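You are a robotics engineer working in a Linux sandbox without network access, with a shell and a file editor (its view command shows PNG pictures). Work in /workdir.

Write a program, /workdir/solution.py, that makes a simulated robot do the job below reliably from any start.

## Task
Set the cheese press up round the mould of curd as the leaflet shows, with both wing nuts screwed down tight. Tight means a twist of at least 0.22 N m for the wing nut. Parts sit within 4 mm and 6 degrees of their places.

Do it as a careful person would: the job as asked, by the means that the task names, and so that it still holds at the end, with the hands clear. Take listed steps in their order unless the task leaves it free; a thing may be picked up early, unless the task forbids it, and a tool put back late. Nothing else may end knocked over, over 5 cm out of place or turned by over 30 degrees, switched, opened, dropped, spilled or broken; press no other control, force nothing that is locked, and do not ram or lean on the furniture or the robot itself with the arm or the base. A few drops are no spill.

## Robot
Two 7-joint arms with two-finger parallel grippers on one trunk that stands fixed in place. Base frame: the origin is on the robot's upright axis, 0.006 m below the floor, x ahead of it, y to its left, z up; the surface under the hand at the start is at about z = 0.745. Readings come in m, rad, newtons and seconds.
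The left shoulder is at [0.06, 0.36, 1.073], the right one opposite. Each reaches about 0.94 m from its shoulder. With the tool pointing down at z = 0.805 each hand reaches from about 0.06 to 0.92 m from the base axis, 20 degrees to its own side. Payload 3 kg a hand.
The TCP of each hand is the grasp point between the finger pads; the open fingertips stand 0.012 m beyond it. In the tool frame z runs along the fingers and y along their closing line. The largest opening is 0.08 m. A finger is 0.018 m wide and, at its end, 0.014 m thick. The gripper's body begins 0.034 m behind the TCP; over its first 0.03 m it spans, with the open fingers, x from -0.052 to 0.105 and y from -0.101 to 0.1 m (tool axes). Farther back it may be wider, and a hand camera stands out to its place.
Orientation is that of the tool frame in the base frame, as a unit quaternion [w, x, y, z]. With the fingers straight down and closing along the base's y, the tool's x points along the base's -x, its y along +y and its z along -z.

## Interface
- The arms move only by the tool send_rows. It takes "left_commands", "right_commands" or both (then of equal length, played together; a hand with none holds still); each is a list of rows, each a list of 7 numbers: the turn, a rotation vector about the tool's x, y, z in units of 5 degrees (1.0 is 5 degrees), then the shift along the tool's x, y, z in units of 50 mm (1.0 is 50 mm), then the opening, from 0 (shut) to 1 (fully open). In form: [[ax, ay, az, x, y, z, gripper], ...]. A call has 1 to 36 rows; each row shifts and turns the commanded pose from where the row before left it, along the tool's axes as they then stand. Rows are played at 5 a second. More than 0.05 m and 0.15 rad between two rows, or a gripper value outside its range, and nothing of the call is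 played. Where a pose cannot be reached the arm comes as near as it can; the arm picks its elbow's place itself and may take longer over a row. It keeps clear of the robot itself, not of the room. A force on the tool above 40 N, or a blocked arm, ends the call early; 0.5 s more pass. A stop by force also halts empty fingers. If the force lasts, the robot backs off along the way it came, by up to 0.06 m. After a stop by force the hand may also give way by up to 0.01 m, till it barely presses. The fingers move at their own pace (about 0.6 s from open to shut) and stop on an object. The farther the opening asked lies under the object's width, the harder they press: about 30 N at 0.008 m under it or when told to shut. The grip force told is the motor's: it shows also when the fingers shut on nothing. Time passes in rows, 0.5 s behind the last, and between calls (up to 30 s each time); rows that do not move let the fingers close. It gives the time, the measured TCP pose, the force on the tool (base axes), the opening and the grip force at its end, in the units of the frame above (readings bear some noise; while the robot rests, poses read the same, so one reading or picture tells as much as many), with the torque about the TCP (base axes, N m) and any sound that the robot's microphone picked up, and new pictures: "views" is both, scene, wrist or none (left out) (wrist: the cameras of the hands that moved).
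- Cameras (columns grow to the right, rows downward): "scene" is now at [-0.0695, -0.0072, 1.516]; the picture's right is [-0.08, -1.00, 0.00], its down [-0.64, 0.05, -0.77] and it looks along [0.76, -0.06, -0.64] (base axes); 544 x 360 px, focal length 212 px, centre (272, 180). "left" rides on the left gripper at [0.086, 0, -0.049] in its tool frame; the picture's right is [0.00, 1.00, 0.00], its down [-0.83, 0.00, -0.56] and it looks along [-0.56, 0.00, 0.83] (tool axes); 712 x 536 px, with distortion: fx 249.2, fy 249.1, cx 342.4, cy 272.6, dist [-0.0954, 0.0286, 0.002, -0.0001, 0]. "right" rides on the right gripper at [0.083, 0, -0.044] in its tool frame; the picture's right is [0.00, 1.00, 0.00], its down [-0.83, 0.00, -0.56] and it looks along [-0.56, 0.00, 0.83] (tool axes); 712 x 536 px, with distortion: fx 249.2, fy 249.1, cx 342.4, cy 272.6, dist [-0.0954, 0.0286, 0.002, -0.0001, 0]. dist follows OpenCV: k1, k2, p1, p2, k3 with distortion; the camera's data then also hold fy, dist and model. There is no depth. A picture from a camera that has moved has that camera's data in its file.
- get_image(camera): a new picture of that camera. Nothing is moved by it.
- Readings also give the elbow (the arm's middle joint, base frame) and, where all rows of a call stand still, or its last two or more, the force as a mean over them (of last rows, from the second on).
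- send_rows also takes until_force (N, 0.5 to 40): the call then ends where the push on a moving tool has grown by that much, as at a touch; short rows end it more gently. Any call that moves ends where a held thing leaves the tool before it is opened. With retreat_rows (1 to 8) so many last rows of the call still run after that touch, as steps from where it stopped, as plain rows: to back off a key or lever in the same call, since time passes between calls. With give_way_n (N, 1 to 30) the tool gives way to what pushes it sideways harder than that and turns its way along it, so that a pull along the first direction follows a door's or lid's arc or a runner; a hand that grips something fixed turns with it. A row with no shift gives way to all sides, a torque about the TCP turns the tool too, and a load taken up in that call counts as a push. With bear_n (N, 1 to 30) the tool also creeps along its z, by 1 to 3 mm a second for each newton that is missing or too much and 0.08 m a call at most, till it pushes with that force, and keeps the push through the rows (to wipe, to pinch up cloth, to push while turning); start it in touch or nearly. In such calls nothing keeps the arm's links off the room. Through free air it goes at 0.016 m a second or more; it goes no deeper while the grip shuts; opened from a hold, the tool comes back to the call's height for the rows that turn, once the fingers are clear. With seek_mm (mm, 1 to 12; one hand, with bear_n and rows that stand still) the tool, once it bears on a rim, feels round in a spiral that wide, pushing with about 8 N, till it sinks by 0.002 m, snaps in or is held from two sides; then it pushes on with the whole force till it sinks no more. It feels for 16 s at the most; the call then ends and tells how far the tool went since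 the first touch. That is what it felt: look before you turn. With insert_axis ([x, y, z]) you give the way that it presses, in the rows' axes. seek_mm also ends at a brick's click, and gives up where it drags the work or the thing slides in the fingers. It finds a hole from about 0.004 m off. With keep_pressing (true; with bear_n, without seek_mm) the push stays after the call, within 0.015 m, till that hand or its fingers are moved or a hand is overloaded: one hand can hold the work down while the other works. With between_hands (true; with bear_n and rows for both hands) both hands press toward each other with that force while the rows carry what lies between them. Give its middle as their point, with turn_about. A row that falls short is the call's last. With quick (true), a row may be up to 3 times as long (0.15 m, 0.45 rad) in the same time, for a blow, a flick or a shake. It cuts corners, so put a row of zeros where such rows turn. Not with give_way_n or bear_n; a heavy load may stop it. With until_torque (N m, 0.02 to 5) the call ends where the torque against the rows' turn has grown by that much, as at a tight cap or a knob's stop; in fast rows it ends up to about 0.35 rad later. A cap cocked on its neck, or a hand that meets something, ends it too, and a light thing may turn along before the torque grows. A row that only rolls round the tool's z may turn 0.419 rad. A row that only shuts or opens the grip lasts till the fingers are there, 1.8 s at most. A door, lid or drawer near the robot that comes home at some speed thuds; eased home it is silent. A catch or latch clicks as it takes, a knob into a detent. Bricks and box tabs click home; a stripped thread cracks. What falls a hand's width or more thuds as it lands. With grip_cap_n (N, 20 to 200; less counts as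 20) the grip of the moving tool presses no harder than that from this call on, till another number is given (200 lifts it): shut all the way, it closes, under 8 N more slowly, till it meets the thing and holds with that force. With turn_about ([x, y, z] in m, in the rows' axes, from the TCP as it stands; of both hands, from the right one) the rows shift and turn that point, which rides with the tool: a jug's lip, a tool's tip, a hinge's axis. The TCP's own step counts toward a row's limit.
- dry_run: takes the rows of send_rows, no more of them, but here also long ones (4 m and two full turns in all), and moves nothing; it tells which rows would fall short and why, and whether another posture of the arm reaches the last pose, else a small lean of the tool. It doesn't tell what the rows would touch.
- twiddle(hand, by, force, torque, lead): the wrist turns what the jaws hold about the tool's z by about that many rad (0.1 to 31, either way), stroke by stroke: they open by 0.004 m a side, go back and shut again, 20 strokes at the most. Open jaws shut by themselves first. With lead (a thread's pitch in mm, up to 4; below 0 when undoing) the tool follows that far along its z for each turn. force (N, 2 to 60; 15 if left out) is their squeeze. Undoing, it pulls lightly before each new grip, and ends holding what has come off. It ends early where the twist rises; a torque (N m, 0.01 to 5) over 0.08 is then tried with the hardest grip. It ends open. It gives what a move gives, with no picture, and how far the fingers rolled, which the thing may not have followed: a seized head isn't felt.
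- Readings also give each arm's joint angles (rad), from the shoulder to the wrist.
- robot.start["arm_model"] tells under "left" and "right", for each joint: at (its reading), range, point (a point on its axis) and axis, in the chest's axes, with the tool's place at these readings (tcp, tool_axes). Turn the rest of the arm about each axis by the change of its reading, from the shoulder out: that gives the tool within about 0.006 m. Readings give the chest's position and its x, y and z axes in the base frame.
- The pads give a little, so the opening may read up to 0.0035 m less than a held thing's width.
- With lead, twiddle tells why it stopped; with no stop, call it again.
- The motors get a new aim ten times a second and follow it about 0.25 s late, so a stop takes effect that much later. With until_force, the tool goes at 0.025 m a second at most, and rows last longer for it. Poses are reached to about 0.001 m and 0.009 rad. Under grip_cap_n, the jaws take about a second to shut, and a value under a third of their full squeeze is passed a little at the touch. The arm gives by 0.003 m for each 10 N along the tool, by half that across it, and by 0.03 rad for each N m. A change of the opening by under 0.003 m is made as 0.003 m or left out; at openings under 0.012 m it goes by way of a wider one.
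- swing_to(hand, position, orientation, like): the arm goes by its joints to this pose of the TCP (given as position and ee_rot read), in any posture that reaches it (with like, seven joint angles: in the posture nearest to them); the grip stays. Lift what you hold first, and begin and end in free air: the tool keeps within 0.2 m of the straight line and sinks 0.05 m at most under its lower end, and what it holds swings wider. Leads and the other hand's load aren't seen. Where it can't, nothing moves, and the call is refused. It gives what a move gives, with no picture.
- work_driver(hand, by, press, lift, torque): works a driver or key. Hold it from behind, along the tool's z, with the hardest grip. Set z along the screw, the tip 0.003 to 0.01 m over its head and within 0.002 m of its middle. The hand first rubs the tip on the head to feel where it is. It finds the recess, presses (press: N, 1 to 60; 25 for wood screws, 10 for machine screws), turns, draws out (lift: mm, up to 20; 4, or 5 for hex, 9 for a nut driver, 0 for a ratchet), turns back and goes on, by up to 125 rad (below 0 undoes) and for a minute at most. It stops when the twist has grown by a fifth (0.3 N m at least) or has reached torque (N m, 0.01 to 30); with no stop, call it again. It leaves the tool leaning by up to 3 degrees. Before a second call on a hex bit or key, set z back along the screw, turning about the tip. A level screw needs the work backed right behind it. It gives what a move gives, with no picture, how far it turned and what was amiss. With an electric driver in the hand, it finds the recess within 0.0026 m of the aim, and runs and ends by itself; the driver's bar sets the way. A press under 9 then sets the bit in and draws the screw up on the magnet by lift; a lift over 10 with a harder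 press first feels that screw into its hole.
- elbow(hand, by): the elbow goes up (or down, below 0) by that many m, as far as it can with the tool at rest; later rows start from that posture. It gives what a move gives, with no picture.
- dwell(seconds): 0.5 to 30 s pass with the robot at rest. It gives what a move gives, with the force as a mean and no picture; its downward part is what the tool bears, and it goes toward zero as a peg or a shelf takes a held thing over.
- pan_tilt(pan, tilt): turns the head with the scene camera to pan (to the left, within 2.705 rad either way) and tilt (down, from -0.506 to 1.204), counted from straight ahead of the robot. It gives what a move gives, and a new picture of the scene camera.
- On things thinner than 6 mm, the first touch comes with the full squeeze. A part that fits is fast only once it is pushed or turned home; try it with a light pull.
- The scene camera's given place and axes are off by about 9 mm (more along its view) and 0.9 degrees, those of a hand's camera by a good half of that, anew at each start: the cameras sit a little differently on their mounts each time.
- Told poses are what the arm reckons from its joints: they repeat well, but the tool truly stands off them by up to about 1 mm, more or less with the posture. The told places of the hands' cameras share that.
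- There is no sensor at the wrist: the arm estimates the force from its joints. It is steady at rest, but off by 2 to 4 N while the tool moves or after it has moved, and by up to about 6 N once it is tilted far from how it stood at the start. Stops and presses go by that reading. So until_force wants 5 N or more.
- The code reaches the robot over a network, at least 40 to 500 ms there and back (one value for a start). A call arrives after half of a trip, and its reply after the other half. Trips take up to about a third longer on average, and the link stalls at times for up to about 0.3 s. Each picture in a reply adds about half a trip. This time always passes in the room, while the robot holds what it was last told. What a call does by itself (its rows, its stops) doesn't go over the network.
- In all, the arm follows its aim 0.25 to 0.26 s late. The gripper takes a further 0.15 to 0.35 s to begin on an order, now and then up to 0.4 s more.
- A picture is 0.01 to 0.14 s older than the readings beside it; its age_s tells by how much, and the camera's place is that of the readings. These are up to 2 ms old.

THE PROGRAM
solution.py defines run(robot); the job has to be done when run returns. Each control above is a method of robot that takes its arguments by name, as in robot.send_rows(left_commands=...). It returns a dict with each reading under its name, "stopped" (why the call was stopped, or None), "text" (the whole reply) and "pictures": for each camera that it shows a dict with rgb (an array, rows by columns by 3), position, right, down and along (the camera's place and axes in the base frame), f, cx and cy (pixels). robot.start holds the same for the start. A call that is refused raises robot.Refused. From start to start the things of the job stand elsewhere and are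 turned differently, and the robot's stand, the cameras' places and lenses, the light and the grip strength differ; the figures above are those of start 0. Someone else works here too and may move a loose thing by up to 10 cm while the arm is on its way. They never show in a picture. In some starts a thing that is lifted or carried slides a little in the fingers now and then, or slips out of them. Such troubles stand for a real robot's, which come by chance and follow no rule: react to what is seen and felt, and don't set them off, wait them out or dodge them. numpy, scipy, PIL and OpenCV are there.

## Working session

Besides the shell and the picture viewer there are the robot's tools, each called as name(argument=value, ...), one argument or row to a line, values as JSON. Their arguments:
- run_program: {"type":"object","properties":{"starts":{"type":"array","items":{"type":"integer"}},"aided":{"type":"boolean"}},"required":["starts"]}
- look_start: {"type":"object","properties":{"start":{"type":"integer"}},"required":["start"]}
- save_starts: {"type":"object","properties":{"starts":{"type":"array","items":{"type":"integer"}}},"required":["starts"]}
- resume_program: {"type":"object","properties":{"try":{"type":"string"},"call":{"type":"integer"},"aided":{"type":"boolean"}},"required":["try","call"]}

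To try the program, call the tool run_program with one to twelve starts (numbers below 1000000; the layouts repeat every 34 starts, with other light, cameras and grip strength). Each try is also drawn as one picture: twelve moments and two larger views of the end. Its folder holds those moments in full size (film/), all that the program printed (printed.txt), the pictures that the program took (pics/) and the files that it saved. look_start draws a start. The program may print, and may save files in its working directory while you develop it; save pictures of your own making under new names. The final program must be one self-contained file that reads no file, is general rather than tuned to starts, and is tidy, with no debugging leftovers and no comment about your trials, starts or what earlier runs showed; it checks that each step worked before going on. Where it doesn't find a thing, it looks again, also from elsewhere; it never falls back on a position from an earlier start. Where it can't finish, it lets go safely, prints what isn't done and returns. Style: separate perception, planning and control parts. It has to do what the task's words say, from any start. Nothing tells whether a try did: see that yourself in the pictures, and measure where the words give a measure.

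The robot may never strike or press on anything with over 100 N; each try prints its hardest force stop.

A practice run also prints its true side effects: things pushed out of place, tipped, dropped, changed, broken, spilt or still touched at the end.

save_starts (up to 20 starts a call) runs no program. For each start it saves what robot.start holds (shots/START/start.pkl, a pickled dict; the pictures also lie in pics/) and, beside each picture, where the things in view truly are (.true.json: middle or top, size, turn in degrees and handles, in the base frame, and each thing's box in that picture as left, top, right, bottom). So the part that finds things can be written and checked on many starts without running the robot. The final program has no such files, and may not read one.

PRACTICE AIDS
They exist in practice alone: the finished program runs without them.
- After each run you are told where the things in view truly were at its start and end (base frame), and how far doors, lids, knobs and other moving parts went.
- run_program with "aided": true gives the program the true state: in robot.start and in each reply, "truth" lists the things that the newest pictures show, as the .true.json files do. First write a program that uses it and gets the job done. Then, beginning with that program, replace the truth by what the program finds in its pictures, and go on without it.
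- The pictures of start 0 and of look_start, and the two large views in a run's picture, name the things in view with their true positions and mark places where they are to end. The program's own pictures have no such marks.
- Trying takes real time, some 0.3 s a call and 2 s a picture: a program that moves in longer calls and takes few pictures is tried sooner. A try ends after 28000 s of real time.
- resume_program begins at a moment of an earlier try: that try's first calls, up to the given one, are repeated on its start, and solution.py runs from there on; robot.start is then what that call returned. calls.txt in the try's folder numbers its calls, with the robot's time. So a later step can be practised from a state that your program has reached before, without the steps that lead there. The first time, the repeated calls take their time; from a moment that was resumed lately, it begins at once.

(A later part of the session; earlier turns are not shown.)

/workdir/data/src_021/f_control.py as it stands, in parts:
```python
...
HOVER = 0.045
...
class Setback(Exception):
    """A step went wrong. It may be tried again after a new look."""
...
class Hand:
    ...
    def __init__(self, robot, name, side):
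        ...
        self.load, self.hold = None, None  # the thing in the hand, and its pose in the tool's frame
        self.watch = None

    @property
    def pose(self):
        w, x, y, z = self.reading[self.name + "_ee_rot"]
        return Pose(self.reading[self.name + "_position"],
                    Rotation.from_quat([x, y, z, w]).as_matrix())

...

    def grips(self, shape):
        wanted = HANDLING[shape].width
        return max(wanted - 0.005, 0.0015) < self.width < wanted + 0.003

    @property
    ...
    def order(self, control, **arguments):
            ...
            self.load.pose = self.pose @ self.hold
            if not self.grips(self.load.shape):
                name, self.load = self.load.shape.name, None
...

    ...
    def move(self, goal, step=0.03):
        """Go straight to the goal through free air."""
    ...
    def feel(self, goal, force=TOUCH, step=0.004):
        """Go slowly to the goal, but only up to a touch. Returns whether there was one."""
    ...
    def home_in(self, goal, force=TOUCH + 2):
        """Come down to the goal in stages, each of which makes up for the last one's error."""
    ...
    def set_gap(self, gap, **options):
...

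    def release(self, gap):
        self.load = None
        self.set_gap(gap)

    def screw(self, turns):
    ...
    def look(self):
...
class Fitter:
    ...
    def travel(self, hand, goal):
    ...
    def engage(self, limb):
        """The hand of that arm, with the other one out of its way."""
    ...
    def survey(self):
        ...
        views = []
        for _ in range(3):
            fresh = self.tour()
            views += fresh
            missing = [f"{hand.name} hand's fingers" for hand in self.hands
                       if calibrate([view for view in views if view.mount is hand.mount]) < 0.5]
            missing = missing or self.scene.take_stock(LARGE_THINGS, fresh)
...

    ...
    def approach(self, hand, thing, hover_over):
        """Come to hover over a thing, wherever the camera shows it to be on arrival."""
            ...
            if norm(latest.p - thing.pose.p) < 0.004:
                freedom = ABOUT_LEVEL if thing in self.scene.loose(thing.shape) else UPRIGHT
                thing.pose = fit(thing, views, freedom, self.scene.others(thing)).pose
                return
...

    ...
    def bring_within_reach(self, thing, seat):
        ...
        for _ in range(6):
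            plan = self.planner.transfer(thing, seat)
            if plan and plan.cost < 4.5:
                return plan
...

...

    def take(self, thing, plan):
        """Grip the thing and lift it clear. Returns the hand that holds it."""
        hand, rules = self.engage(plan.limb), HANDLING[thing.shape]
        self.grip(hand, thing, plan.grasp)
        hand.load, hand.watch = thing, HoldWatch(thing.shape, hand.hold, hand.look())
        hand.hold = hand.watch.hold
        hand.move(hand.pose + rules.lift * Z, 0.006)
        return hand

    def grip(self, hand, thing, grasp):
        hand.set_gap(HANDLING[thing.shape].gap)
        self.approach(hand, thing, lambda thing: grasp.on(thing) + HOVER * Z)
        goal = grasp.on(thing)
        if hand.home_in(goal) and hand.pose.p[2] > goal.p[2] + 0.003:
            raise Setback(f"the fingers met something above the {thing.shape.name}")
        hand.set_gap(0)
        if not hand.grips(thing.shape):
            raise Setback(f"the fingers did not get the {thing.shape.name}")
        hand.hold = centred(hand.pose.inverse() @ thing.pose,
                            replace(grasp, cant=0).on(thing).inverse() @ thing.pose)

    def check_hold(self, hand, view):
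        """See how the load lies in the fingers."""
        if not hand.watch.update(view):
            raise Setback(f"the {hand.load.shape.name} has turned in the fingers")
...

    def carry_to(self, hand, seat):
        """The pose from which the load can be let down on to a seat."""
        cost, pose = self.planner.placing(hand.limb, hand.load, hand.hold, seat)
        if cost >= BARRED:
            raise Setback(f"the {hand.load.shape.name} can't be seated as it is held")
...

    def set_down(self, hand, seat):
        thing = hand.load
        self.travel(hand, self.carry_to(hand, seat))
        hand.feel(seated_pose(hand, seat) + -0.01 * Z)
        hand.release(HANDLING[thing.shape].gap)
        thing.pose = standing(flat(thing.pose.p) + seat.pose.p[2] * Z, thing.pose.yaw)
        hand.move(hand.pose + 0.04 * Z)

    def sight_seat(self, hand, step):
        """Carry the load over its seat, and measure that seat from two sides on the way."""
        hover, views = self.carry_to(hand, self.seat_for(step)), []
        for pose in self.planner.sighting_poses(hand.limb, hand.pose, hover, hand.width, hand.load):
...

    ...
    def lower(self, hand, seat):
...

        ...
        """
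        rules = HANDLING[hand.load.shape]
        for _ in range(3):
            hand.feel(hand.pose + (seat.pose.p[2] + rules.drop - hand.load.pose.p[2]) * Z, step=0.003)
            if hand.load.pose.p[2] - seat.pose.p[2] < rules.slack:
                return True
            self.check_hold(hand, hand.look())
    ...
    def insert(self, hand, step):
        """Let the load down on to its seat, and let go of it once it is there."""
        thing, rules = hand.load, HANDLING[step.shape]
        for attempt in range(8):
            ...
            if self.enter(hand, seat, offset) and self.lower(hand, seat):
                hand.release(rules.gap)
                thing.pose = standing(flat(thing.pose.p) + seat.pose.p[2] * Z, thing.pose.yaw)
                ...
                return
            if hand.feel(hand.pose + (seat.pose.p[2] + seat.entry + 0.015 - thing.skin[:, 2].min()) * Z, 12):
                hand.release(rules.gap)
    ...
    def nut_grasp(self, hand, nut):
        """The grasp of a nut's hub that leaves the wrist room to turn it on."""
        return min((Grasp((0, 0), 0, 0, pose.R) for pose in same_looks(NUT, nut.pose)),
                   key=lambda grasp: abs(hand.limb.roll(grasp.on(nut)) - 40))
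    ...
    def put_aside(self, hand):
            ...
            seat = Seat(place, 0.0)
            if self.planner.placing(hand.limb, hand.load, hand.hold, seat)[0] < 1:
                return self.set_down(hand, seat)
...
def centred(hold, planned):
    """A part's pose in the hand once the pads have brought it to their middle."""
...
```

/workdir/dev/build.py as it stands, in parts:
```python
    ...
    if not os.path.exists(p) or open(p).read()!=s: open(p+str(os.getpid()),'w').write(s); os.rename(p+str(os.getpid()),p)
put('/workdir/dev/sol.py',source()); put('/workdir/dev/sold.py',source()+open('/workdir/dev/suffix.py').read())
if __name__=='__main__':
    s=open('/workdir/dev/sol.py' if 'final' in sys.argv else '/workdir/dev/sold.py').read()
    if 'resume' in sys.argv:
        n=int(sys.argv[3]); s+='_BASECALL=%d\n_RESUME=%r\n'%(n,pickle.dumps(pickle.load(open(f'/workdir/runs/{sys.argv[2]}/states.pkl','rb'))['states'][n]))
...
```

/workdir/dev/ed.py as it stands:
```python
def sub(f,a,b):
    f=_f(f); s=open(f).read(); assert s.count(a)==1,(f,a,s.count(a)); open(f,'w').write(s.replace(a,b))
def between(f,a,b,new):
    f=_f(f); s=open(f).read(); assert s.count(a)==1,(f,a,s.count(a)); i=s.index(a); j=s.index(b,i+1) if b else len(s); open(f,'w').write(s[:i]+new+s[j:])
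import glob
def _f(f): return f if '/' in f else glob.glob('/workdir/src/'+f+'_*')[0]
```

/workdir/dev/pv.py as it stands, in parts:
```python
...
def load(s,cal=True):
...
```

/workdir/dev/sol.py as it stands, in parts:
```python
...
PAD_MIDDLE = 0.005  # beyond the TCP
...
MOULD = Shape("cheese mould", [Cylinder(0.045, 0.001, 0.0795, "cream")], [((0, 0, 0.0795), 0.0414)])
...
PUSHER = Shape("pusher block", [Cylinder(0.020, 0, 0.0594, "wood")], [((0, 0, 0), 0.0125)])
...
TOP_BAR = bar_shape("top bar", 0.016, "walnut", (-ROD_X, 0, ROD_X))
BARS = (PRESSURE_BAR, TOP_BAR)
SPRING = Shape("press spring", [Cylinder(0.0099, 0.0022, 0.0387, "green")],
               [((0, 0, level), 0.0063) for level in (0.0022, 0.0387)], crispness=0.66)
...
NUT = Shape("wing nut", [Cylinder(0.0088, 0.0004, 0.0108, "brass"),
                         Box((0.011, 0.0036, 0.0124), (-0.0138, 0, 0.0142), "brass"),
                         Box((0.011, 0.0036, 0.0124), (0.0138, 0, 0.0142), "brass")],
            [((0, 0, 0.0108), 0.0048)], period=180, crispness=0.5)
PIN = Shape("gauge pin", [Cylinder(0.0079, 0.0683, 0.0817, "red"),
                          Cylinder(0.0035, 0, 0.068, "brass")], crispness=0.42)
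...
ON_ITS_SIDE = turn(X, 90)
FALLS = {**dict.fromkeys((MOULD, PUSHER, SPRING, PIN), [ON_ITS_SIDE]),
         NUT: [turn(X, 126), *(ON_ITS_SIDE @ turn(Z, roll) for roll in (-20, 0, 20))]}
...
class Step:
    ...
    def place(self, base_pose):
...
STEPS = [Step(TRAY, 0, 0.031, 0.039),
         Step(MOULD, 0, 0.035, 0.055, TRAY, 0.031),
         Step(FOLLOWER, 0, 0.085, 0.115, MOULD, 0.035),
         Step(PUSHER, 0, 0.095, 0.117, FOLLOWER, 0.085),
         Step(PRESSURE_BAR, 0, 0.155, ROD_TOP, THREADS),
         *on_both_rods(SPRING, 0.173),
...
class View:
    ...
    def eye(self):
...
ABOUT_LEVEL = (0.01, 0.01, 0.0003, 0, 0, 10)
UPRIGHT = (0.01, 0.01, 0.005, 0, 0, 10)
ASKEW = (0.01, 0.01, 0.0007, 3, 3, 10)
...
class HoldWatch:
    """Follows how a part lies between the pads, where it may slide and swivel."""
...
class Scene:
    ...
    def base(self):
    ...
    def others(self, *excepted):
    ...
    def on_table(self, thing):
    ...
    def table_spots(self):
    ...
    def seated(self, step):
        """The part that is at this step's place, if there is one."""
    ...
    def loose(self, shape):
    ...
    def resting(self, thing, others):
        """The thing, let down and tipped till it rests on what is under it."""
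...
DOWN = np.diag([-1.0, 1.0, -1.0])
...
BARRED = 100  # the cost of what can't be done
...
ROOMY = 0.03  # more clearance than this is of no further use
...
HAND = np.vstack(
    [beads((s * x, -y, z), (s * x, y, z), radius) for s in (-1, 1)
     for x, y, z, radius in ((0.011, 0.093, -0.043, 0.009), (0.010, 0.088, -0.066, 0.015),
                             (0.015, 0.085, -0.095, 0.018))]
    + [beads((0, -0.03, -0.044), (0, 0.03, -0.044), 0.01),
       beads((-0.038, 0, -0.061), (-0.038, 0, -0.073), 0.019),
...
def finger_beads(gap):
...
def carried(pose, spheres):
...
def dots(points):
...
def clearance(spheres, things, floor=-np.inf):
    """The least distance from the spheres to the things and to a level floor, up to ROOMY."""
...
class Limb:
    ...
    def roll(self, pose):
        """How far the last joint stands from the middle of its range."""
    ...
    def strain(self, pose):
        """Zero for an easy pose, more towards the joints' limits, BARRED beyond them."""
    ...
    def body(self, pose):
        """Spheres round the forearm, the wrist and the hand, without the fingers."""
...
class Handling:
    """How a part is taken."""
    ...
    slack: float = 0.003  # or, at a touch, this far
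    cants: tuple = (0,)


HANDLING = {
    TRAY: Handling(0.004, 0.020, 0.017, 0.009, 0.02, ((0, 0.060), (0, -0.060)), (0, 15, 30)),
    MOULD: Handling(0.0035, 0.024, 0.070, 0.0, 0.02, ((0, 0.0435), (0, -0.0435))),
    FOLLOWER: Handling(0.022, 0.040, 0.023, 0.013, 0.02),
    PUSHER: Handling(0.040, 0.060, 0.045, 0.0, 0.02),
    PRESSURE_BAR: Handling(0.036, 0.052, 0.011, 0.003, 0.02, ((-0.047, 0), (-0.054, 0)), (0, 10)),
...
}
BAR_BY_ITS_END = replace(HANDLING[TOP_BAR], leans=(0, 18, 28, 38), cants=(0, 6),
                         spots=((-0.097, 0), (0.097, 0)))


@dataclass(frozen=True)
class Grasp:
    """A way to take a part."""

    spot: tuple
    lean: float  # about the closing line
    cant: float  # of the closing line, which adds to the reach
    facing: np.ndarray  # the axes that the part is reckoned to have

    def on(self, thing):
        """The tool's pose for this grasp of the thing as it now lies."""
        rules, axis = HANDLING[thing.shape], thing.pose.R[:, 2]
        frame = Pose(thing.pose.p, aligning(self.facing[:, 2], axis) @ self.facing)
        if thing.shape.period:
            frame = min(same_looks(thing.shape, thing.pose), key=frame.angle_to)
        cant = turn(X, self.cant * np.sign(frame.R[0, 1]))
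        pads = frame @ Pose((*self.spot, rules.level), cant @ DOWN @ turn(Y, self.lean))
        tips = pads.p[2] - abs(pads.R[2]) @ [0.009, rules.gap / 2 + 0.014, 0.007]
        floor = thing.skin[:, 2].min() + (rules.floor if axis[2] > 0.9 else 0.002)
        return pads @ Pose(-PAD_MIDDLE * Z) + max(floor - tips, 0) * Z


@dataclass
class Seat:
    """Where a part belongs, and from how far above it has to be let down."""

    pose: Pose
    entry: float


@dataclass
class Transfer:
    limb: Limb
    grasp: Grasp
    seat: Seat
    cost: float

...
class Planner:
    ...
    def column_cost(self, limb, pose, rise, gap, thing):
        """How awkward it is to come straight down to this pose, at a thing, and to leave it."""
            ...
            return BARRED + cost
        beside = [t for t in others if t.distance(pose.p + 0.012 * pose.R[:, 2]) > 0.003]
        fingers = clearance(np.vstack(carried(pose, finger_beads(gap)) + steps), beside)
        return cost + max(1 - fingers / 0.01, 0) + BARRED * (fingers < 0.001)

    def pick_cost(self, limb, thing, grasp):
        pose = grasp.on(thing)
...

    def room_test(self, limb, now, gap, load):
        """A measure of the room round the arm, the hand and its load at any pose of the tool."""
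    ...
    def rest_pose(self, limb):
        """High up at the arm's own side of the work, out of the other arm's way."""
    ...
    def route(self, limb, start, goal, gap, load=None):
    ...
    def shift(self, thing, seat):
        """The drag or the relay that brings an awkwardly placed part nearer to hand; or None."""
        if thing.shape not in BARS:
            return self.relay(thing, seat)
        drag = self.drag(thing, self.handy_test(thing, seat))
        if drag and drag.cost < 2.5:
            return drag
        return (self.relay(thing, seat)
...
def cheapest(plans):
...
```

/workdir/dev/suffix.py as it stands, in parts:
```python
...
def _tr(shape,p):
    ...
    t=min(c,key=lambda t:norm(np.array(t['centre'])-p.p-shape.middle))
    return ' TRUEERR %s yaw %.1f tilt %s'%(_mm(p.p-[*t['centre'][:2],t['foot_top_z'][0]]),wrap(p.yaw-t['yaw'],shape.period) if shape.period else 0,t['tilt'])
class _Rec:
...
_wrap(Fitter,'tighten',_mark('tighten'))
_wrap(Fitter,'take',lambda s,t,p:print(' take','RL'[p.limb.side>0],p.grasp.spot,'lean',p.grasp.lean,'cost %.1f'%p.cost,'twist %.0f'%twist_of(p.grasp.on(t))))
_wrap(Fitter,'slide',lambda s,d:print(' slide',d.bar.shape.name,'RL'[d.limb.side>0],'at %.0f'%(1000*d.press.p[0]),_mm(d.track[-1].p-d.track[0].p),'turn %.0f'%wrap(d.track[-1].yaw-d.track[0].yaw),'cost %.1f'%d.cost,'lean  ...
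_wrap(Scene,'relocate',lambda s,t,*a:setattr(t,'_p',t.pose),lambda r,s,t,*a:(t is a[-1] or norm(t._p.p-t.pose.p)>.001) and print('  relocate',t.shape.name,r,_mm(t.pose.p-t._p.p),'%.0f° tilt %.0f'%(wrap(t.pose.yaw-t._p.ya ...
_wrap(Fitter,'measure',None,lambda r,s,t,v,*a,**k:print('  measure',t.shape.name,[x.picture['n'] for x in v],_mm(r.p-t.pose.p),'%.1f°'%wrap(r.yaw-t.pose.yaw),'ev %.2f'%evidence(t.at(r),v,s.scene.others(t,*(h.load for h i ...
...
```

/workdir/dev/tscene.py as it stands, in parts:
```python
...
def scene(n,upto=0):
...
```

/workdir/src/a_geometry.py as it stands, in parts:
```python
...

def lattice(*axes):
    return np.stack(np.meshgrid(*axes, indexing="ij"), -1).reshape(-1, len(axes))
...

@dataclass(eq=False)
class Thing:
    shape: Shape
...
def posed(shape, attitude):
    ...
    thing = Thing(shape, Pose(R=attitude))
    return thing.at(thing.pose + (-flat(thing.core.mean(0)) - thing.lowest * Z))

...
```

```bash
cd /workdir/dev && python - <<'E'
from ed import *
sub('e','''    cants: tuple = (0,)

''','''    cants: tuple = (0,)
    tips: tuple = (0,)  # it rights itself if it is set down tipped by so much

''')
between('e','''BAR_BY_ITS_END =''','''@dataclass
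class Seat:''','''BAR_BY_ITS_END = replace(HANDLING[TOP_BAR], leans=(0, 18, 28, 38), cants=(0, 6),
                         spots=((-0.097, 0), (0.097, 0)))
WHEN_FALLEN = {
    shape: replace(HANDLING[shape], floor=0.0005, lift=0.025, leans=(30, 38, 45, 52, 62, 72, 90, 110),
                   **changes)
    for shape, changes in ((MOULD, {}), (PUSHER, {}), (PIN, {}),
                           (SPRING, dict(level=0.031, tips=(0, -9, 9))),
                           (NUT, dict(width=0.039, gap=0.054, level=0.014, tips=(0, -20, 20))))}


def handling(thing):
    return (WHEN_FALLEN if thing.fallen else HANDLING).get(thing.shape, HANDLING[thing.shape])


def facings(thing):
    """The axes that a part may be reckoned to have. The y of a fallen one is level."""
    if not thing.fallen:
        return [pose.R for pose in same_looks(thing.shape, thing.pose)]
    axis = thing.pose.R[:, 2]
    across = unit(cross(Z, axis))
    return [np.array([cross(y, axis), y, axis]).T for y in (across, -across)]


def tip_level(pose, gap):
    """The level of the fingers' lowest corner."""
    return pose.p[2] - abs(pose.R[2]) @ [0.009, gap / 2 + 0.014, 0.012]


@dataclass(frozen=True)
class Grasp:
    """A way to take a part."""

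    rules: Handling
    facing: np.ndarray  # the axes that the part is reckoned to have
    spot: tuple = (0, 0)
    lean: float = 0  # about the closing line
    cant: float = 0  # of the closing line, which adds to the reach

    def on(self, thing):
        """The tool's pose for this grasp of the thing as it now lies."""
        frame = Pose(thing.pose.p, aligning(self.facing[:, 2], thing.pose.R[:, 2]) @ self.facing)
        if thing.shape.period or thing.fallen:
            frame = min((Pose(frame.p, axes) for axes in facings(thing)), key=frame.angle_to)
        cant = turn(X, self.cant * np.sign(frame.R[0, 1]))
        pads = frame @ Pose((*self.spot, self.rules.level), cant @ DOWN @ turn(Y, self.lean))
        pose = pads @ Pose(-PAD_MIDDLE * Z)
        return pose + max(thing.lowest + self.rules.floor - tip_level(pose, self.rules.gap), 0) * Z


''')
between('e','''    def pick_cost(''','''    def room_test(''','''    def grasp_cost(self, limb, pose, rise, rules, thing):
        return (self.column_cost(limb, pose, rise, rules.gap, thing) + abs(limb.roll(pose)) / 400
                + 3 * abs(pose.R[2, 1]))

    def pick_cost(self, limb, thing, grasp):
        pose = grasp.on(thing)
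        cost = self.grasp_cost(limb, pose, 0.05, grasp.rules, thing)
        return BARRED if cost < BARRED and clearance(carried(pose, HAND), [thing]) < 0.003 else cost

    def placing(self, limb, thing, rules, hold, seat):
        """The cost and the tool's pose for seating a part that has this pose in the hand."""
        options = []
        for axes, tip in itertools.product(facings(thing.at(seat.pose)), rules.tips):
            pose = Pose(seat.pose.p, axes) @ hold.inverse()
            pose = pose.turned(turn(pose.R[:, 1], tip), seat.pose.p)
            options.append((self.grasp_cost(limb, pose, seat.entry + 0.02, rules, thing)
                            + abs(tip) / 30, pose))
        return min(options, key=first)

    def styles(self, rules):
        """Arms and grasps to take a part with, the most upright first."""
        leans = sorted({s * lean for lean in rules.leans for s in (-1, 1)}, key=abs)
        for lean, cant, spot, limb in itertools.product(leans, rules.cants, rules.spots, self.limbs):
            yield limb, Grasp(rules, np.eye(3), spot, lean, cant)

    def transfer(self, thing, seat, rules=None):
        """The best way to take a part so that the same grasp seats it, or None."""
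        best, rules = Transfer(None, None, seat, BARRED), rules or handling(thing)
        for limb, style in self.styles(rules):
            cost = abs(style.lean) / (200 if thing.fallen else 20) + 10 * abs(style.spot[0])
            if cost >= best.cost:
                continue
            grasps = [replace(style, facing=axes) for axes in facings(thing)]
            cost, grasp = min(((cost + self.pick_cost(limb, thing, g), g) for g in grasps), key=first)
            if cost < best.cost:
                cost += self.placing(limb, thing, rules, grasp.on(thing).inverse() @ thing.pose, seat)[0]
                if cost < best.cost:
                    best = Transfer(limb, grasp, seat, cost)
        return best if best.limb else None

    def handy_test(self, thing, seat=None):
        """A test of whether the part, standing at some pose, would be easy to take to the seat.

        With no seat: whether it would be easy to lift by one of its ends.
        """
        rules = replace(HANDLING[thing.shape], leans=(0, 10)) if seat else BAR_BY_ITS_END
        upright, grasps = thing.at(Pose()), []
        for limb, style in self.styles(rules):
            pose = style.on(upright)
            if not seat or self.placing(limb, thing, rules, pose.inverse(), seat)[0] < 3:
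                grasps += [(limb, look @ pose) for look in same_looks(thing.shape, Pose())]
        limit = 0.8 if seat else 1.6
        return lambda place: any(
            self.column_cost(limb, place @ pose, 0.05, rules.gap + 0.01, thing) < limit
            for limb, pose in grasps)

    def free_places(self, thing, lying=False):
        """Poses in which the table has room for the thing, the nearest first."""
        model = posed(thing.shape, ON_ITS_SIDE).pose if lying else Pose()
        yaws = range(0, 360 if lying else thing.shape.period or 1, 30)
        spots = sorted(self.scene.table_spots(), key=lambda spot: norm(spot - thing.middle))
        places = (standing(spot, yaw) @ model for spot in spots for yaw in yaws)
        return (place for place in places if self.scene.on_table(thing.at(place))
                and clearance(dots(thing.at(place).skin), self.scene.others(thing)) >= ROOMY)

    def transfer_to_any(self, thing, places, rules=None):
        """The best of the first few transfers that there are to these places; or None."""
        plans = (self.transfer(thing, Seat(place, 0.0), rules) for place in itertools.islice(places, 300))
        return cheapest(itertools.islice(filter(None, plans), 5))

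    def relay(self, thing, seat):
        """A transfer to a free place on the table from which the part is easy to take; or None."""
        places = filter(self.handy_test(thing, seat), self.free_places(thing))
        return self.transfer_to_any(thing, places, BAR_BY_ITS_END if thing.shape in BARS else None)

    def turn_round(self, thing):
        """A transfer that lays a fallen part down so that it can be stood up; or None."""
        def promising(place):
            upright = Seat(standing(flat(place.p) + self.scene.table * Z), 0.0)
            return self.transfer(thing.at(place), upright)

        return self.transfer_to_any(thing, filter(promising, self.free_places(thing, lying=True)))

''')
sub('e','''        if thing.shape not in BARS:
            return self.relay(thing, seat)
''','''        if thing.shape not in BARS:
            if not self.transfer(thing, Seat(thing.pose, 0.0)):
                return None
            return self.relay(thing, seat) or thing.fallen and self.turn_round(thing)
''')
# ---------- control
sub('f','''        self.watch = None
''','''        self.rules, self.watch = None, None  # how that thing is handled, and watched
''')
sub('f','''    def grips(self, shape):
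        wanted = HANDLING[shape].width
        return max(wanted - 0.005, 0.0015) < self.width < wanted + 0.003
''','''    @property
    def grips(self):
        return max(self.rules.width - 0.005, 0.0015) < self.width < self.rules.width + 0.003
''')
sub('f','if not self.grips(self.load.shape):','if not self.grips:')
sub('f','''    def release(self, gap):
        self.load = None
        self.set_gap(gap)
''','''    def release(self):
        self.load = None
        self.set_gap(self.rules.gap)
''')
sub('f','''                freedom = ABOUT_LEVEL if thing in self.scene.loose(thing.shape) else UPRIGHT
''','''                loose = thing in self.scene.loose(thing.shape)
                freedom = ASKEW if thing.pose.tilt > 2 else ABOUT_LEVEL if loose else UPRIGHT
''')
sub('f','''            plan = self.planner.transfer(thing, seat)
''','''            plan = not thing.fallen and self.planner.transfer(thing, seat)
''')
between('f','''    def take(self''','''    def check_hold(''','''    def take(self, thing, plan):
        """Grip the thing and lift it clear. Returns the hand that holds it."""
        hand = self.engage(plan.limb)
        self.grip(hand, thing, plan.grasp)
        hand.load, hand.watch = thing, HoldWatch(thing.shape, hand.hold, hand.look())
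        hand.hold = hand.watch.hold
        hand.move(hand.pose + hand.rules.lift * Z, 0.006)
        return hand

    def grip(self, hand, thing, grasp):
        hand.rules = grasp.rules
        hand.set_gap(grasp.rules.gap)
        self.approach(hand, thing, lambda thing: grasp.on(thing) + HOVER * Z)
        goal = grasp.on(thing)
        if (hand.home_in(goal) and hand.pose.p[2] > goal.p[2] + 0.003
                and tip_level(hand.pose, hand.gap) > thing.lowest):
            raise Setback(f"the fingers met something above the {thing.shape.name}")
        hand.set_gap(0)
        if not hand.grips:
            raise Setback(f"the fingers did not get the {thing.shape.name}")
        hand.hold = centred(hand.pose.inverse() @ thing.pose,
                            replace(grasp, cant=0).on(thing).inverse() @ thing.pose)

''')
sub('f','self.planner.placing(hand.limb, hand.load, hand.hold, seat)\n','self.planner.placing(hand.limb, hand.load, hand.rules, hand.hold, seat)\n')
sub('f','self.planner.placing(hand.limb, hand.load, hand.hold, seat)[0] < 1:','self.planner.placing(hand.limb, hand.load, hand.rules, hand.hold, seat)[0] < 3:')
between('f','''    def set_down(''','''    def sight_seat(''','''    def set_down(self, hand, seat):
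        thing = hand.load
        self.travel(hand, self.carry_to(hand, seat))
        self.check_hold(hand, hand.look())
        hand.move(self.carry_to(hand, seat))
        hand.feel(hand.pose + (self.scene.table - 0.003 - thing.lowest) * Z, step=0.002)
        hand.release()
        thing.pose = self.scene.resting(thing, self.scene.others(thing)).pose
        hand.move(hand.pose + 0.04 * Z, 0.01)

''')
sub('f','''        rules = HANDLING[hand.load.shape]
        for _ in range(3):
            hand.feel(hand.pose + (seat.pose.p[2] + rules.drop - hand.load.pose.p[2]) * Z, step=0.003)
            if hand.load.pose.p[2] - seat.pose.p[2] < rules.slack:
''','''        for _ in range(3):
            height = hand.load.pose.p[2] - seat.pose.p[2]
            hand.feel(hand.pose + (hand.rules.drop - height) * Z, step=0.003)
            if hand.load.pose.p[2] - seat.pose.p[2] < hand.rules.slack:
''')
sub('f','thing, rules = hand.load, HANDLING[step.shape]','thing = hand.load')
s=open('/workdir/src/f_control.py').read().replace('hand.release(rules.gap)','hand.release()').replace('thing.skin[:, 2].min()','thing.lowest'); open('/workdir/src/f_control.py','w').write(s)
sub('f','Grasp((0, 0), 0, 0, pose.R) for pose in same_looks(NUT, nut.pose)','Grasp(HANDLING[NUT], axes) for axes in facings(nut)')
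E
python lint.py; cat > falltest.py <<'E'
from tscene import *
rng=np.random.default_rng(int(sys.argv[1]))
for k in range(int(sys.argv[2])):
    i=rng.choice([3,5,10,12]); n=rng.integers(34); sc,P=scene(n,i); st=S.STEPS[i]; t=sc.loose(st.shape)[0]; seat=S.Seat(st.place(sc.base.pose),st.entry-st.level)
    A=S.FALLS[t.shape]; p0=t.pose.p
    while 1:
        t.pose=S.standing(p0+rng.normal(0,.04,3),rng.uniform(0,360))@S.posed(t.shape,A[rng.integers(len(A))]).pose; t.pose=sc.resting(t,sc.others(t)).pose
        if t.middle[2]<sc.table+.021 and t.fallen: break
    msg='%d %s tilt %.0f head %.0f:'%(n,t.shape.name,t.pose.tilt,S.bearing(t.pose.R[:,2]))
    for _ in range(4):
        if not t.fallen: break
        t0=time.time(); d=P.shift(t,seat)
        if not d: msg+=' NONE %.0fs'%(time.time()-t0); break
        g=d.grasp.on(t); hold=g.inverse()@t.pose; c,e=P.placing(d.limb,t,d.grasp.rules,hold,d.seat); t1=time.time()
        rm=[1000*S.clearance(d.limb.body(x),sc.others(t),sc.table) for x in (g,e)]
        t.pose=(g+.025*S.Z)@hold; r=P.route(d.limb,g+.025*S.Z,e+.018*S.Z,.02,t); t.pose=g@hold; r0=P.route(d.limb,P.rest_pose(d.limb),g+.045*S.Z,.03); t.pose=e@hold; t.pose=sc.resting(t,sc.others(t)).pose
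        msg+=' [%s lean%d tilts %d/%d room %d/%d c%.1f way %d%d -> %.0f, %.0f+%.0fs]'%('RL'[d.limb.side>0],d.grasp.lean,180-g.tilt,180-e.tilt,*rm,d.cost,len(r0 or []),len(r or []),t.pose.tilt,t1-t0,time.time()-t1)
    tr=not t.fallen and P.transfer(t,seat); print(msg,tr and 'ok %.1f'%tr.cost,flush=True)
E
timeout 500 python falltest.py 0 24 & timeout 500 python steadytest.py 2>&1 | tail -8 | cut -c1-600; wait
```

```text
21 gauge pin tilt 79 head -157: NONE 0s False
31 wing nut tilt 90 head -115: NONE 0s False
22 gauge pin tilt 86 head -27: NONE 0s False
Traceback (most recent call last):
  File "/workdir/dev/steadytest.py", line 6, in <module>
    rt=p and P.route(b,S.rest_pose(b,sc.base.pose.p[1]),p+.03*S.Z,0)
                       ^^^^^^^^^^^
AttributeError: module 'sol' has no attribute 'rest_pose'
3 pusher block tilt 90 head -80: NONE 0s False
0 gauge pin tilt 81 head 44: NONE 0s False
15 pusher block tilt 90 head 158: NONE 0s False
23 gauge pin tilt 86 head 22: NONE 0s False
14 press spring tilt 89 head 116: NONE 0s False
8 press spring tilt 85 head -128: NONE 0s False
8 press spring tilt 90 head -167: NONE 0s False
10 pusher block tilt 90 head -36: NONE 0s False
29 pusher block tilt 90 head 56: NONE 0s False
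33 press spring tilt 90 head 152: NONE 0s False
30 pusher block tilt 90 head 136: NONE 0s False
25 pusher block tilt 90 head -92: NONE 0s False
20 gauge pin tilt 82 head 97: NONE 0s False
7 gauge pin tilt 86 head -102: NONE 0s False
29 gauge pin tilt 93 head -38: NONE 0s False
17 pusher block tilt 90 head -6: NONE 0s False
30 gauge pin tilt 80 head 69: NONE 0s False
5 gauge pin tilt 86 head -80: NONE 0s False
31 gauge pin tilt 86 head 34: NONE 0s False
7 wing nut tilt 110 head -2: NONE 0s False
30 pusher block tilt 90 head 109: NONE 0s False
```

```bash
cd /workdir/dev && python - <<'E'
from ed import *
sub('a','def lattice(','''def axes_of(y, z):
    """The axes with this z, and with their y as near to this one as can be."""
    x = unit(cross(y, z))
    return np.array([x, cross(z, x), z]).T


def lattice(''')
sub('e','''    axis = thing.pose.R[:, 2]
    across = unit(cross(Z, axis))
    return [np.array([cross(y, axis), y, axis]).T for y in (across, -across)]
''','''    return [axes_of(cross(up, thing.pose.R[:, 2]), thing.pose.R[:, 2]) for up in (Z, -Z)]
''')
sub('e','''        options = []
        for axes, tip in itertools.product(facings(thing.at(seat.pose)), rules.tips):
''','''        options, seated = [], thing.at(seat.pose)
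        if seated.fallen:
            hold = Pose(hold.p, axes_of(Y, hold.R[:, 2]))
        for axes, tip in itertools.product(facings(seated), rules.tips):
''')
E
sed -i 's/S.rest_pose(b,sc.base.pose.p\[1\])/P.rest_pose(b)/' steadytest.py; cat steadytest.py; timeout 500 python falltest.py 0 24
```

```text
from tscene import *
for n in range(34):
    sc,P=scene(n,12); o=[]
    for st in S.STEPS[10:12]:
        nut=sc.seated(st) or S.Thing(S.NUT,st.place(sc.base.pose)); a,b=sorted(L,key=lambda l:S.norm(nut.pose.p-l.shoulder)); t0=time.time(); p=P.steadying(b,nut)
        rt=p and P.route(b,P.rest_pose(b),p+.03*S.Z,0)
        o.append('RL'[a.side>0]+' s%.1f '%a.strain(S.tool_pose(nut.pose.p+.06*S.Z,0))+('NONE' if not p else 'l%d c%.1f w%d r%s'%(round(180-p.tilt),P.column_cost(b,p+.01*S.Z,.02,0,None),1000*(S.Thing(S.SWEEP,nut.pose).distance(b.body(p)[:,:3])-b.body(p)[:,3]).min(),rt and len(rt))))
    pin=sc.loose(S.PIN); st=S.STEPS[-1]; tr=pin and P.transfer(pin[0],S.Seat(st.place(sc.base.pose),st.entry-st.level))
    print(n,' | '.join(o),tr and 'pin %d c%.1f'%(tr.grasp.lean,tr.cost),end='\n' if n%2 else '  ||  ')
21 gauge pin tilt 79 head -157: NONE 0s False
31 wing nut tilt 90 head -115: [R lean72 tilts 18/51 room 9/5 c6.2 way 13 -> 0, 1+0s] ok 1.4
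22 gauge pin tilt 86 head -27: [R lean72 tilts 14/72 room 29/30 c0.7 way 13 -> 0, 1+0s] ok 0.0
3 pusher block tilt 90 head -80: [L lean-38 tilts 51/38 room 11/20 c1.9 way 13 -> 0, 1+0s] ok 0.1
0 gauge pin tilt 81 head 44: NONE 0s False
15 pusher block tilt 90 head 158: [L lean72 tilts 17/72 room 30/10 c2.3 way 13 -> 0, 1+0s] ok 0.1
23 gauge pin tilt 86 head 22: NONE 0s False
14 press spring tilt 89 head 116: [R lean110 tilts 20/19 room 17/16 c3.0 way 13 -> 90, 23+0s] [R lean-45 tilts 44/36 room 12/10 c3.1 way 13 -> 0, 3+0s] ok 2.8
8 press spring tilt 85 head -128: NONE 0s False
8 press spring tilt 90 head -167: NONE 0s False
10 pusher block tilt 90 head -36: [L lean-38 tilts 51/37 room 11/20 c2.4 way 13 -> 0, 1+0s] ok 0.2
29 pusher block tilt 90 head 56: [L lean62 tilts 28/61 room 16/23 c1.4 way 13 -> 0, 1+0s] ok 0.1
33 press spring tilt 90 head 152: [R lean90 tilts 0/0 room 3/30 c4.3 way 13 -> 90, 14+1s] [R lean62 tilts 28/52 room 7/20 c3.4 way 13 -> 0, 2+0s] ok 2.8
30 pusher block tilt 90 head 136: [L lean62 tilts 28/61 room 16/23 c1.2 way 13 -> 0, 1+0s] ok 0.1
25 pusher block tilt 90 head -92: [L lean-38 tilts 51/38 room 11/20 c1.9 way 13 -> 0, 1+0s] ok 0.1
20 gauge pin tilt 82 head 97: NONE 0s False
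7 gauge pin tilt 86 head -102: [R lean72 tilts 14/71 room 24/30 c0.7 way 13 -> 0, 1+0s] ok 0.0
29 gauge pin tilt 93 head -38: [R lean110 tilts 16/19 room 13/30 c1.8 way 13 -> 86, 13+0s] [R lean72 tilts 14/72 room 29/27 c0.9 way 13 -> 0, 1+0s] ok 0.8
17 pusher block tilt 90 head -6: [L lean62 tilts 28/61 room 16/23 c1.9 way 13 -> 0, 1+0s] ok 0.1
30 gauge pin tilt 80 head 69: NONE 0s False
5 gauge pin tilt 86 head -80: [R lean72 tilts 14/71 room 17/30 c1.4 way 13 -> 0, 1+0s] ok 0.0
31 gauge pin tilt 86 head 34: [R lean72 tilts 14/72 room 18/20 c2.5 way 13 -> 0, 1+0s] ok 0.2
7 wing nut tilt 110 head -2: NONE 0s False
30 pusher block tilt 90 head 109: [L lean62 tilts 28/61 room 16/23 c1.2 way 13 -> 0, 1+0s] ok 0.1
```

```bash
cd /workdir/dev && cat > fall2.py <<'E'
from tscene import *
rng=np.random.default_rng(int(sys.argv[1])); bad=0
for k in range(int(sys.argv[2])):
    i=rng.choice([5,6,10,12]); n=rng.integers(34); sc,P=scene(n,i); st=S.STEPS[i]; t=min(sc.loose(st.shape),key=lambda t:t.pose.p[1])
    A=S.FALLS[t.shape]; p0=t.pose.p
    while 1:
        t.pose=S.standing(p0+rng.normal(0,.04,3),rng.uniform(0,360))@S.posed(t.shape,A[rng.integers(len(A))]).pose; t.pose=sc.resting(t,sc.others(t)).pose
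        if t.middle[2]<sc.table+.021 and t.fallen and S.clearance(S.dots(t.skin),[o for o in sc.others(t) if o.shape is not S.BOARD])>0: break
    if P.transfer(t,S.Seat(t.pose,0)): continue
    o=[]; bad+=1
    for l,s in P.styles(S.handling(t)):
        for f in S.facings(t):
            g=S.replace(s,facing=f); p=g.on(t)
            if l.strain(p)<100 and l.strain(p+.05*S.Z)<100:
                oth=sc.others(t); b=S.clearance(l.body(p),oth,sc.table); fi=S.clearance(S.carried(p,S.finger_beads(g.rules.gap)),[x for x in oth if x.shape is not S.BOARD]); o.append((min(b-.002,fi-.001),round(1000*b),round(1000*fi),round(P.pick_cost(l,t,g))))
    near=min((o_ for o_ in sc.others(t) if o_.shape is not S.BOARD),key=lambda x:x.distance(t.skin).min())
    print(n,t.shape.name,'h %.0f'%(1000*(t.lowest-sc.table)),max(o)[1:] if o else 'unreachable',near.shape.name,'%.0f'%(1000*near.distance(t.skin).min()))
print(bad)
E
python fall2.py 0 100
```

```text
21 gauge pin h 0 (20, -13, 104) socket 8
3 press spring h 0 (0, 17, 103) peg 36
25 gauge pin h 0 (8, 3, 104) socket 30
18 wing nut h 0 (24, 19, 102) wing nut 22
13 gauge pin h 0 (15, 22, 102) socket 35
1 press spring h 8 (18, -4, 103) steel washer 5
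0 press spring h 8 (13, 4, 106) peg 1
4 press spring h 8 (11, -5, 103) steel washer 7
25 press spring h 8 (14, -1, 102) peg 6
2 wing nut h 8 (22, -3, 102) pedestal 10
9 press spring h 8 (5, 0, 103) peg 8
20 press spring h 0 (6, 5, 104) peg 28
23 gauge pin h 8 (21, -11, 103) socket 2
31 wing nut h 0 (19, -2, 103) wing nut 15
1 wing nut h 8 (14, -4, 102) pedestal 18
31 wing nut h 8 (22, -5, 103) pedestal 7
2 gauge pin h 8 (11, -5, 103) peg 0
15 press spring h 8 (-1, -1, 103) peg 3
6 press spring h 0 (18, -3, 102) top bar 5
32 press spring h 0 (5, 20, 103) socket 52
22 gauge pin h 1 (12, 0, 102) socket 23
11 wing nut h 8 (21, -9, 102) peg 9
20 press spring h 8 (23, -2, 101) steel washer 6
19 gauge pin h 0 (17, 13, 102) socket 32
14 press spring h 8 (12, -5, 104) peg 10
13 press spring h 8 (13, -4, 103) steel washer 17
19 press spring h 8 (9, -3, 104) steel washer 7
2 gauge pin h 0 (17, -3, 103) socket 20
26 press spring h 8 (-13, -11, 107) press spring 11
14 gauge pin h 5 (14, 13, 102) peg 6
23 press spring h 8 (7, -4, 103) steel washer 7
31 press spring h 8 (1, -9, 104) peg 16
26 gauge pin h 0 unreachable socket 77
15 gauge pin h 1 (30, -5, 102) socket 4
28 press spring h 8 (13, -1, 102) steel washer 0
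24 press spring h 0 (12, 10, 103) top bar 21
11 press spring h 8 (15, -5, 104) steel washer 13
20 gauge pin h 8 (18, -12, 103) socket 3
33 gauge pin h 0 (14, 21, 103) socket 35
11 press spring h 0 (1, 30, 103) press spring 38
5 gauge pin h 0 (19, 3, 103) socket 23
26 press spring h 0 (-17, -5, 109) top bar 3
30 wing nut h 8 (12, -5, 103) pedestal 7
19 wing nut h 0 (17, 30, 102) wing nut 50
20 press spring h 0 (16, 20, 102) peg 22
2 press spring h 8 (8, -2, 104) steel washer 18
15 press spring h 8 (-1, -10, 104) peg 13
30 press spring h 8 (2, -6, 103) peg 7
48
```

```bash
cd /workdir/dev && python - <<'E'
from ed import *
sub('e','''    tips: tuple = (0,)  # it rights itself if it is set down tipped by so much
''','''    tips: tuple = (0,)  # it rights itself if it is set down tipped by so much
    roll: float = 0  # about the fingers; 90 takes a fallen part by its ends
''')
between('e','''WHEN_FALLEN = {''','''def facings(''','''

def from_its_side(width, level, tips=(0,), leans=(30, 38, 45, 52, 62, 72, 90, 110, 135), **more):
    return Handling(width, width + 0.009, level, 0.0005, 0.025, leans=leans, tips=tips, **more)


# The ways to take a part that has fallen over. The first is the best for standing it up.
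WHEN_FALLEN = {
    MOULD: [from_its_side(0.0035, 0.070, spots=HANDLING[MOULD].spots)],
    PUSHER: [from_its_side(0.040, 0.045), from_its_side(0.040, 0.015),
             from_its_side(0.060, 0.030, leans=(90,), roll=90)],
    SPRING: [from_its_side(0.020, 0.031, (0, -9, 9)), from_its_side(0.020, 0.020),
             from_its_side(0.020, 0.009), from_its_side(0.040, 0.020, leans=(90,), roll=90)],
    NUT: [from_its_side(0.039, 0.014, (0, -20, 20)), from_its_side(0.021, 0.010, leans=(90,), roll=90)],
    PIN: [from_its_side(0.016, 0.075), *(from_its_side(0.007, level) for level in (0.05, 0.03, 0.01))],
}


def handlings(thing):
    return WHEN_FALLEN.get(thing.shape, []) if thing.fallen else [HANDLING[thing.shape]]


''')
sub('e','''        pose = pads @ Pose(-PAD_MIDDLE * Z)
''','''        pose = pads @ standing(-PAD_MIDDLE * Z, self.rules.roll)
''')
sub('e','''        beside = [t for t in others if t.distance(pose.p + 0.012 * pose.R[:, 2]) > 0.003]
''','''        between_tips = flat(pose.outer(0.012 * Z)) + tip_level(pose, gap) * Z
        beside = [other for other in others if other.distance(between_tips) > 0.003]
''')
between('e','''    def transfer(self''','''    def handy_test(''','''    def picks(self, thing, ways):
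        """The cost, arm and grasp of each style in which the thing can be taken, the best first."""
        found = []
        for limb, style in itertools.chain(*map(self.styles, ways)):
            cost = abs(style.lean) / (60 if thing.fallen else 20) + 10 * abs(style.spot[0])
            grasps = (replace(style, facing=axes) for axes in facings(thing))
            found.append(min(((cost + self.pick_cost(limb, thing, grasp), limb, grasp)
                              for grasp in grasps), key=first))
        return sorted((pick for pick in found if pick[0] < BARRED), key=first)

    def transfer(self, thing, seat, picks=None):
        """The best way to take a part so that the same grasp seats it, or None."""
        best = Transfer(None, None, seat, BARRED)
        for cost, limb, grasp in self.picks(thing, handlings(thing)[:1]) if picks is None else picks:
            if cost < best.cost:
                hold = grasp.on(thing).inverse() @ thing.pose
                cost += self.placing(limb, thing, grasp.rules, hold, seat)[0]
                best = min(best, Transfer(limb, grasp, seat, cost), key=lambda plan: plan.cost)
        return best if best.limb else None

''')
between('e','''    def transfer_to_any(''','''    def room_test(''','''    def transfer_to_any(self, thing, ways, places):
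        """The best of the first few transfers that there are to these places; or None."""
        picks = self.picks(thing, ways)
        plans = (self.transfer(thing, Seat(place, 0.0), picks)
                 for place in itertools.islice(places, 300 * bool(picks)))
        return cheapest(itertools.islice(filter(None, plans), 5))

    def relay(self, thing, seat):
        """A transfer to a free place on the table from which the part is easy to take; or None."""
        places = filter(self.handy_test(thing, seat), self.free_places(thing))
        if thing.shape in BARS:
            return self.transfer_to_any(thing, [BAR_BY_ITS_END], places)
        ways = [replace(way, leans=[lean for lean in way.leans if lean < 80]) for way in handlings(thing)]
        return self.transfer_to_any(thing, ways, itertools.islice(places, 60))

    def turn_round(self, thing):
        """A transfer that lays a fallen part down so that it can be stood up; or None."""
        def promising(place):
            upright = Seat(standing(flat(place.p) + self.scene.table * Z, place.yaw), 0.0)
            return self.transfer(thing.at(place), upright)

        places = filter(promising, self.free_places(thing, lying=True))
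        return self.transfer_to_any(thing, handlings(thing), places)

''')
sub('e','''            if not self.transfer(thing, Seat(thing.pose, 0.0)):
                return None
''','')
# dev: drop test
sub('/workdir/dev/suffix.py','''    return ' TRUEERR''','''    if t['tilt']>3 or p.tilt>3: k=Thing(shape,p).skin; return ' TRUEERR~ %s yaw %s tilt %.0f/%s'%(_mm((k.min(0)+k.max(0))/2-t['centre']),t['yaw'],p.tilt,t['tilt'])
    return ' TRUEERR''')
sub('/workdir/dev/suffix.py',"p.grasp.spot,'lean'","p.grasp.spot,p.grasp.rules.level,p.grasp.rules.roll,'tilt %.0f>%.0f'%(t.pose.tilt,p.seat.pose.tilt),'lean'")
sub('/workdir/dev/suffix.py',"print('  relocate',t.shape.name,r,","print('  relocate',t.shape.name,[v.picture['n'] for v in a[0][::len(a[0])-1 or 1]],r,")
sub('/workdir/dev/build.py',"    if 'resume' in","    for a in sys.argv[1:]:\n        if a.endswith('.py'): s+=open('/workdir/dev/'+a).read()\n    if 'resume' in")
E
sed -i 's/if P.transfer(t,S.Seat(t.pose,0)): continue/if P.picks(t,S.handlings(t)): continue/; s/for l,s in P.styles(S.handling(t)):/for l,s in [x for h in S.handlings(t) for x in P.styles(h)]:/' fall2.py; python lint.py; python fall2.py 0 100 & timeout 500 python falltest.py 0 24 >/tmp/o; wait; cat /tmp/o
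```

```text
18 wing nut h 0 (24, 19, 102) wing nut 22
0 press spring h 8 (13, 2, 106) peg 1
20 press spring h 0 (11, 16, 103) peg 28
31 wing nut h 0 (17, 20, 103) wing nut 15
11 wing nut h 8 (14, -8, 104) peg 9
26 press spring h 8 (12, 15, 104) press spring 11
26 gauge pin h 0 unreachable socket 77
24 press spring h 0 (18, 14, 102) top bar 21
26 press spring h 0 (-5, -12, 105) top bar 3
19 wing nut h 0 (30, 30, 103) wing nut 50
20 press spring h 0 (16, 21, 102) peg 22
2 press spring h 8 (3, 0, 104) steel washer 18
12
21 gauge pin tilt 79 head -157: [R lean62 tilts 17/61 room 12/19 c3.4 way 13 -> 0, 1+0s] ok 0.0
31 wing nut tilt 90 head -115: [R lean72 tilts 18/51 room 9/5 c6.9 way 13 -> 0, 0+0s] ok 1.4
22 gauge pin tilt 86 head -27: [R lean72 tilts 14/72 room 29/30 c1.5 way 13 -> 0, 1+0s] ok 0.0
3 pusher block tilt 90 head -80: [L lean-38 tilts 51/38 room 11/20 c2.4 way 13 -> 0, 1+0s] ok 0.1
0 gauge pin tilt 81 head 44: [R lean-72 tilts 9/17 room 20/30 c1.5 way 11 -> 86, 7+0s] [R lean-45 tilts 41/45 room 11/10 c3.3 way 13 -> 0, 1+0s] ok 0.0
15 pusher block tilt 90 head 158: [L lean72 tilts 17/72 room 30/10 c3.1 way 13 -> 0, 0+0s] ok 0.1
23 gauge pin tilt 86 head 22: [R lean62 tilts 24/62 room 14/5 c5.2 way 13 -> 0, 1+0s] ok 0.0
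14 press spring tilt 89 head 116: [R lean90 tilts 0/0 room 9/21 c3.5 way 13 -> 90, 8+0s] [R lean62 tilts 28/53 room 7/21 c3.8 way 13 -> 0, 2+0s] ok 2.8
8 press spring tilt 85 head -128: [R lean-52 tilts 32/38 room 6/19 c4.4 way 13 -> 90, 20+0s] [R lean72 tilts 17/63 room 22/7 c4.5 way 13 -> 0, 1+0s] ok 2.7
8 press spring tilt 90 head -167: NONE 0s False
10 pusher block tilt 90 head -36: [L lean-38 tilts 51/37 room 11/20 c2.9 way 13 -> 0, 1+0s] ok 0.2
29 pusher block tilt 90 head 56: [L lean62 tilts 28/61 room 16/23 c2.1 way 13 -> 0, 1+0s] ok 0.1
33 press spring tilt 90 head 152: [R lean90 tilts 0/0 room 3/30 c5.2 way 13 -> 90, 9+1s] [R lean62 tilts 28/52 room 7/20 c4.1 way 13 -> 0, 2+0s] ok 2.8
30 pusher block tilt 90 head 136: [L lean62 tilts 28/61 room 16/23 c1.9 way 13 -> 0, 1+0s] ok 0.1
25 pusher block tilt 90 head -92: [L lean-38 tilts 51/38 room 11/20 c2.3 way 13 -> 0, 1+0s] ok 0.1
20 gauge pin tilt 82 head 97: [R lean-72 tilts 9/17 room 28/30 c1.4 way 11 -> 86, 10+0s] [R lean72 tilts 14/71 room 24/15 c2.8 way 13 -> 0, 1+1s] ok 0.0
7 gauge pin tilt 86 head -102: [R lean72 tilts 14/71 room 24/30 c1.9 way 13 -> 0, 1+0s] ok 0.0
29 gauge pin tilt 93 head -38: [R lean110 tilts 16/19 room 13/30 c3.1 way 13 -> 86, 5+0s] [R lean72 tilts 14/72 room 29/27 c1.7 way 13 -> 0, 1+0s] ok 0.8
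17 pusher block tilt 90 head -6: [L lean62 tilts 28/61 room 16/23 c2.6 way 13 -> 0, 1+0s] ok 0.1
30 gauge pin tilt 80 head 69: [R lean-52 tilts 27/52 room 14/20 c3.0 way 13 -> 0, 1+0s] ok 0.0
5 gauge pin tilt 86 head -80: [R lean62 tilts 24/61 room 18/20 c2.0 way 13 -> 0, 1+0s] ok 0.0
31 gauge pin tilt 86 head 34: [R lean72 tilts 14/72 room 18/20 c3.5 way 13 -> 0, 1+0s] ok 0.2
7 wing nut tilt 110 head -2: NONE 0s False
30 pusher block tilt 90 head 109: [L lean62 tilts 28/61 room 16/23 c2.0 way 13 -> 0, 1+0s] ok 0.1
```

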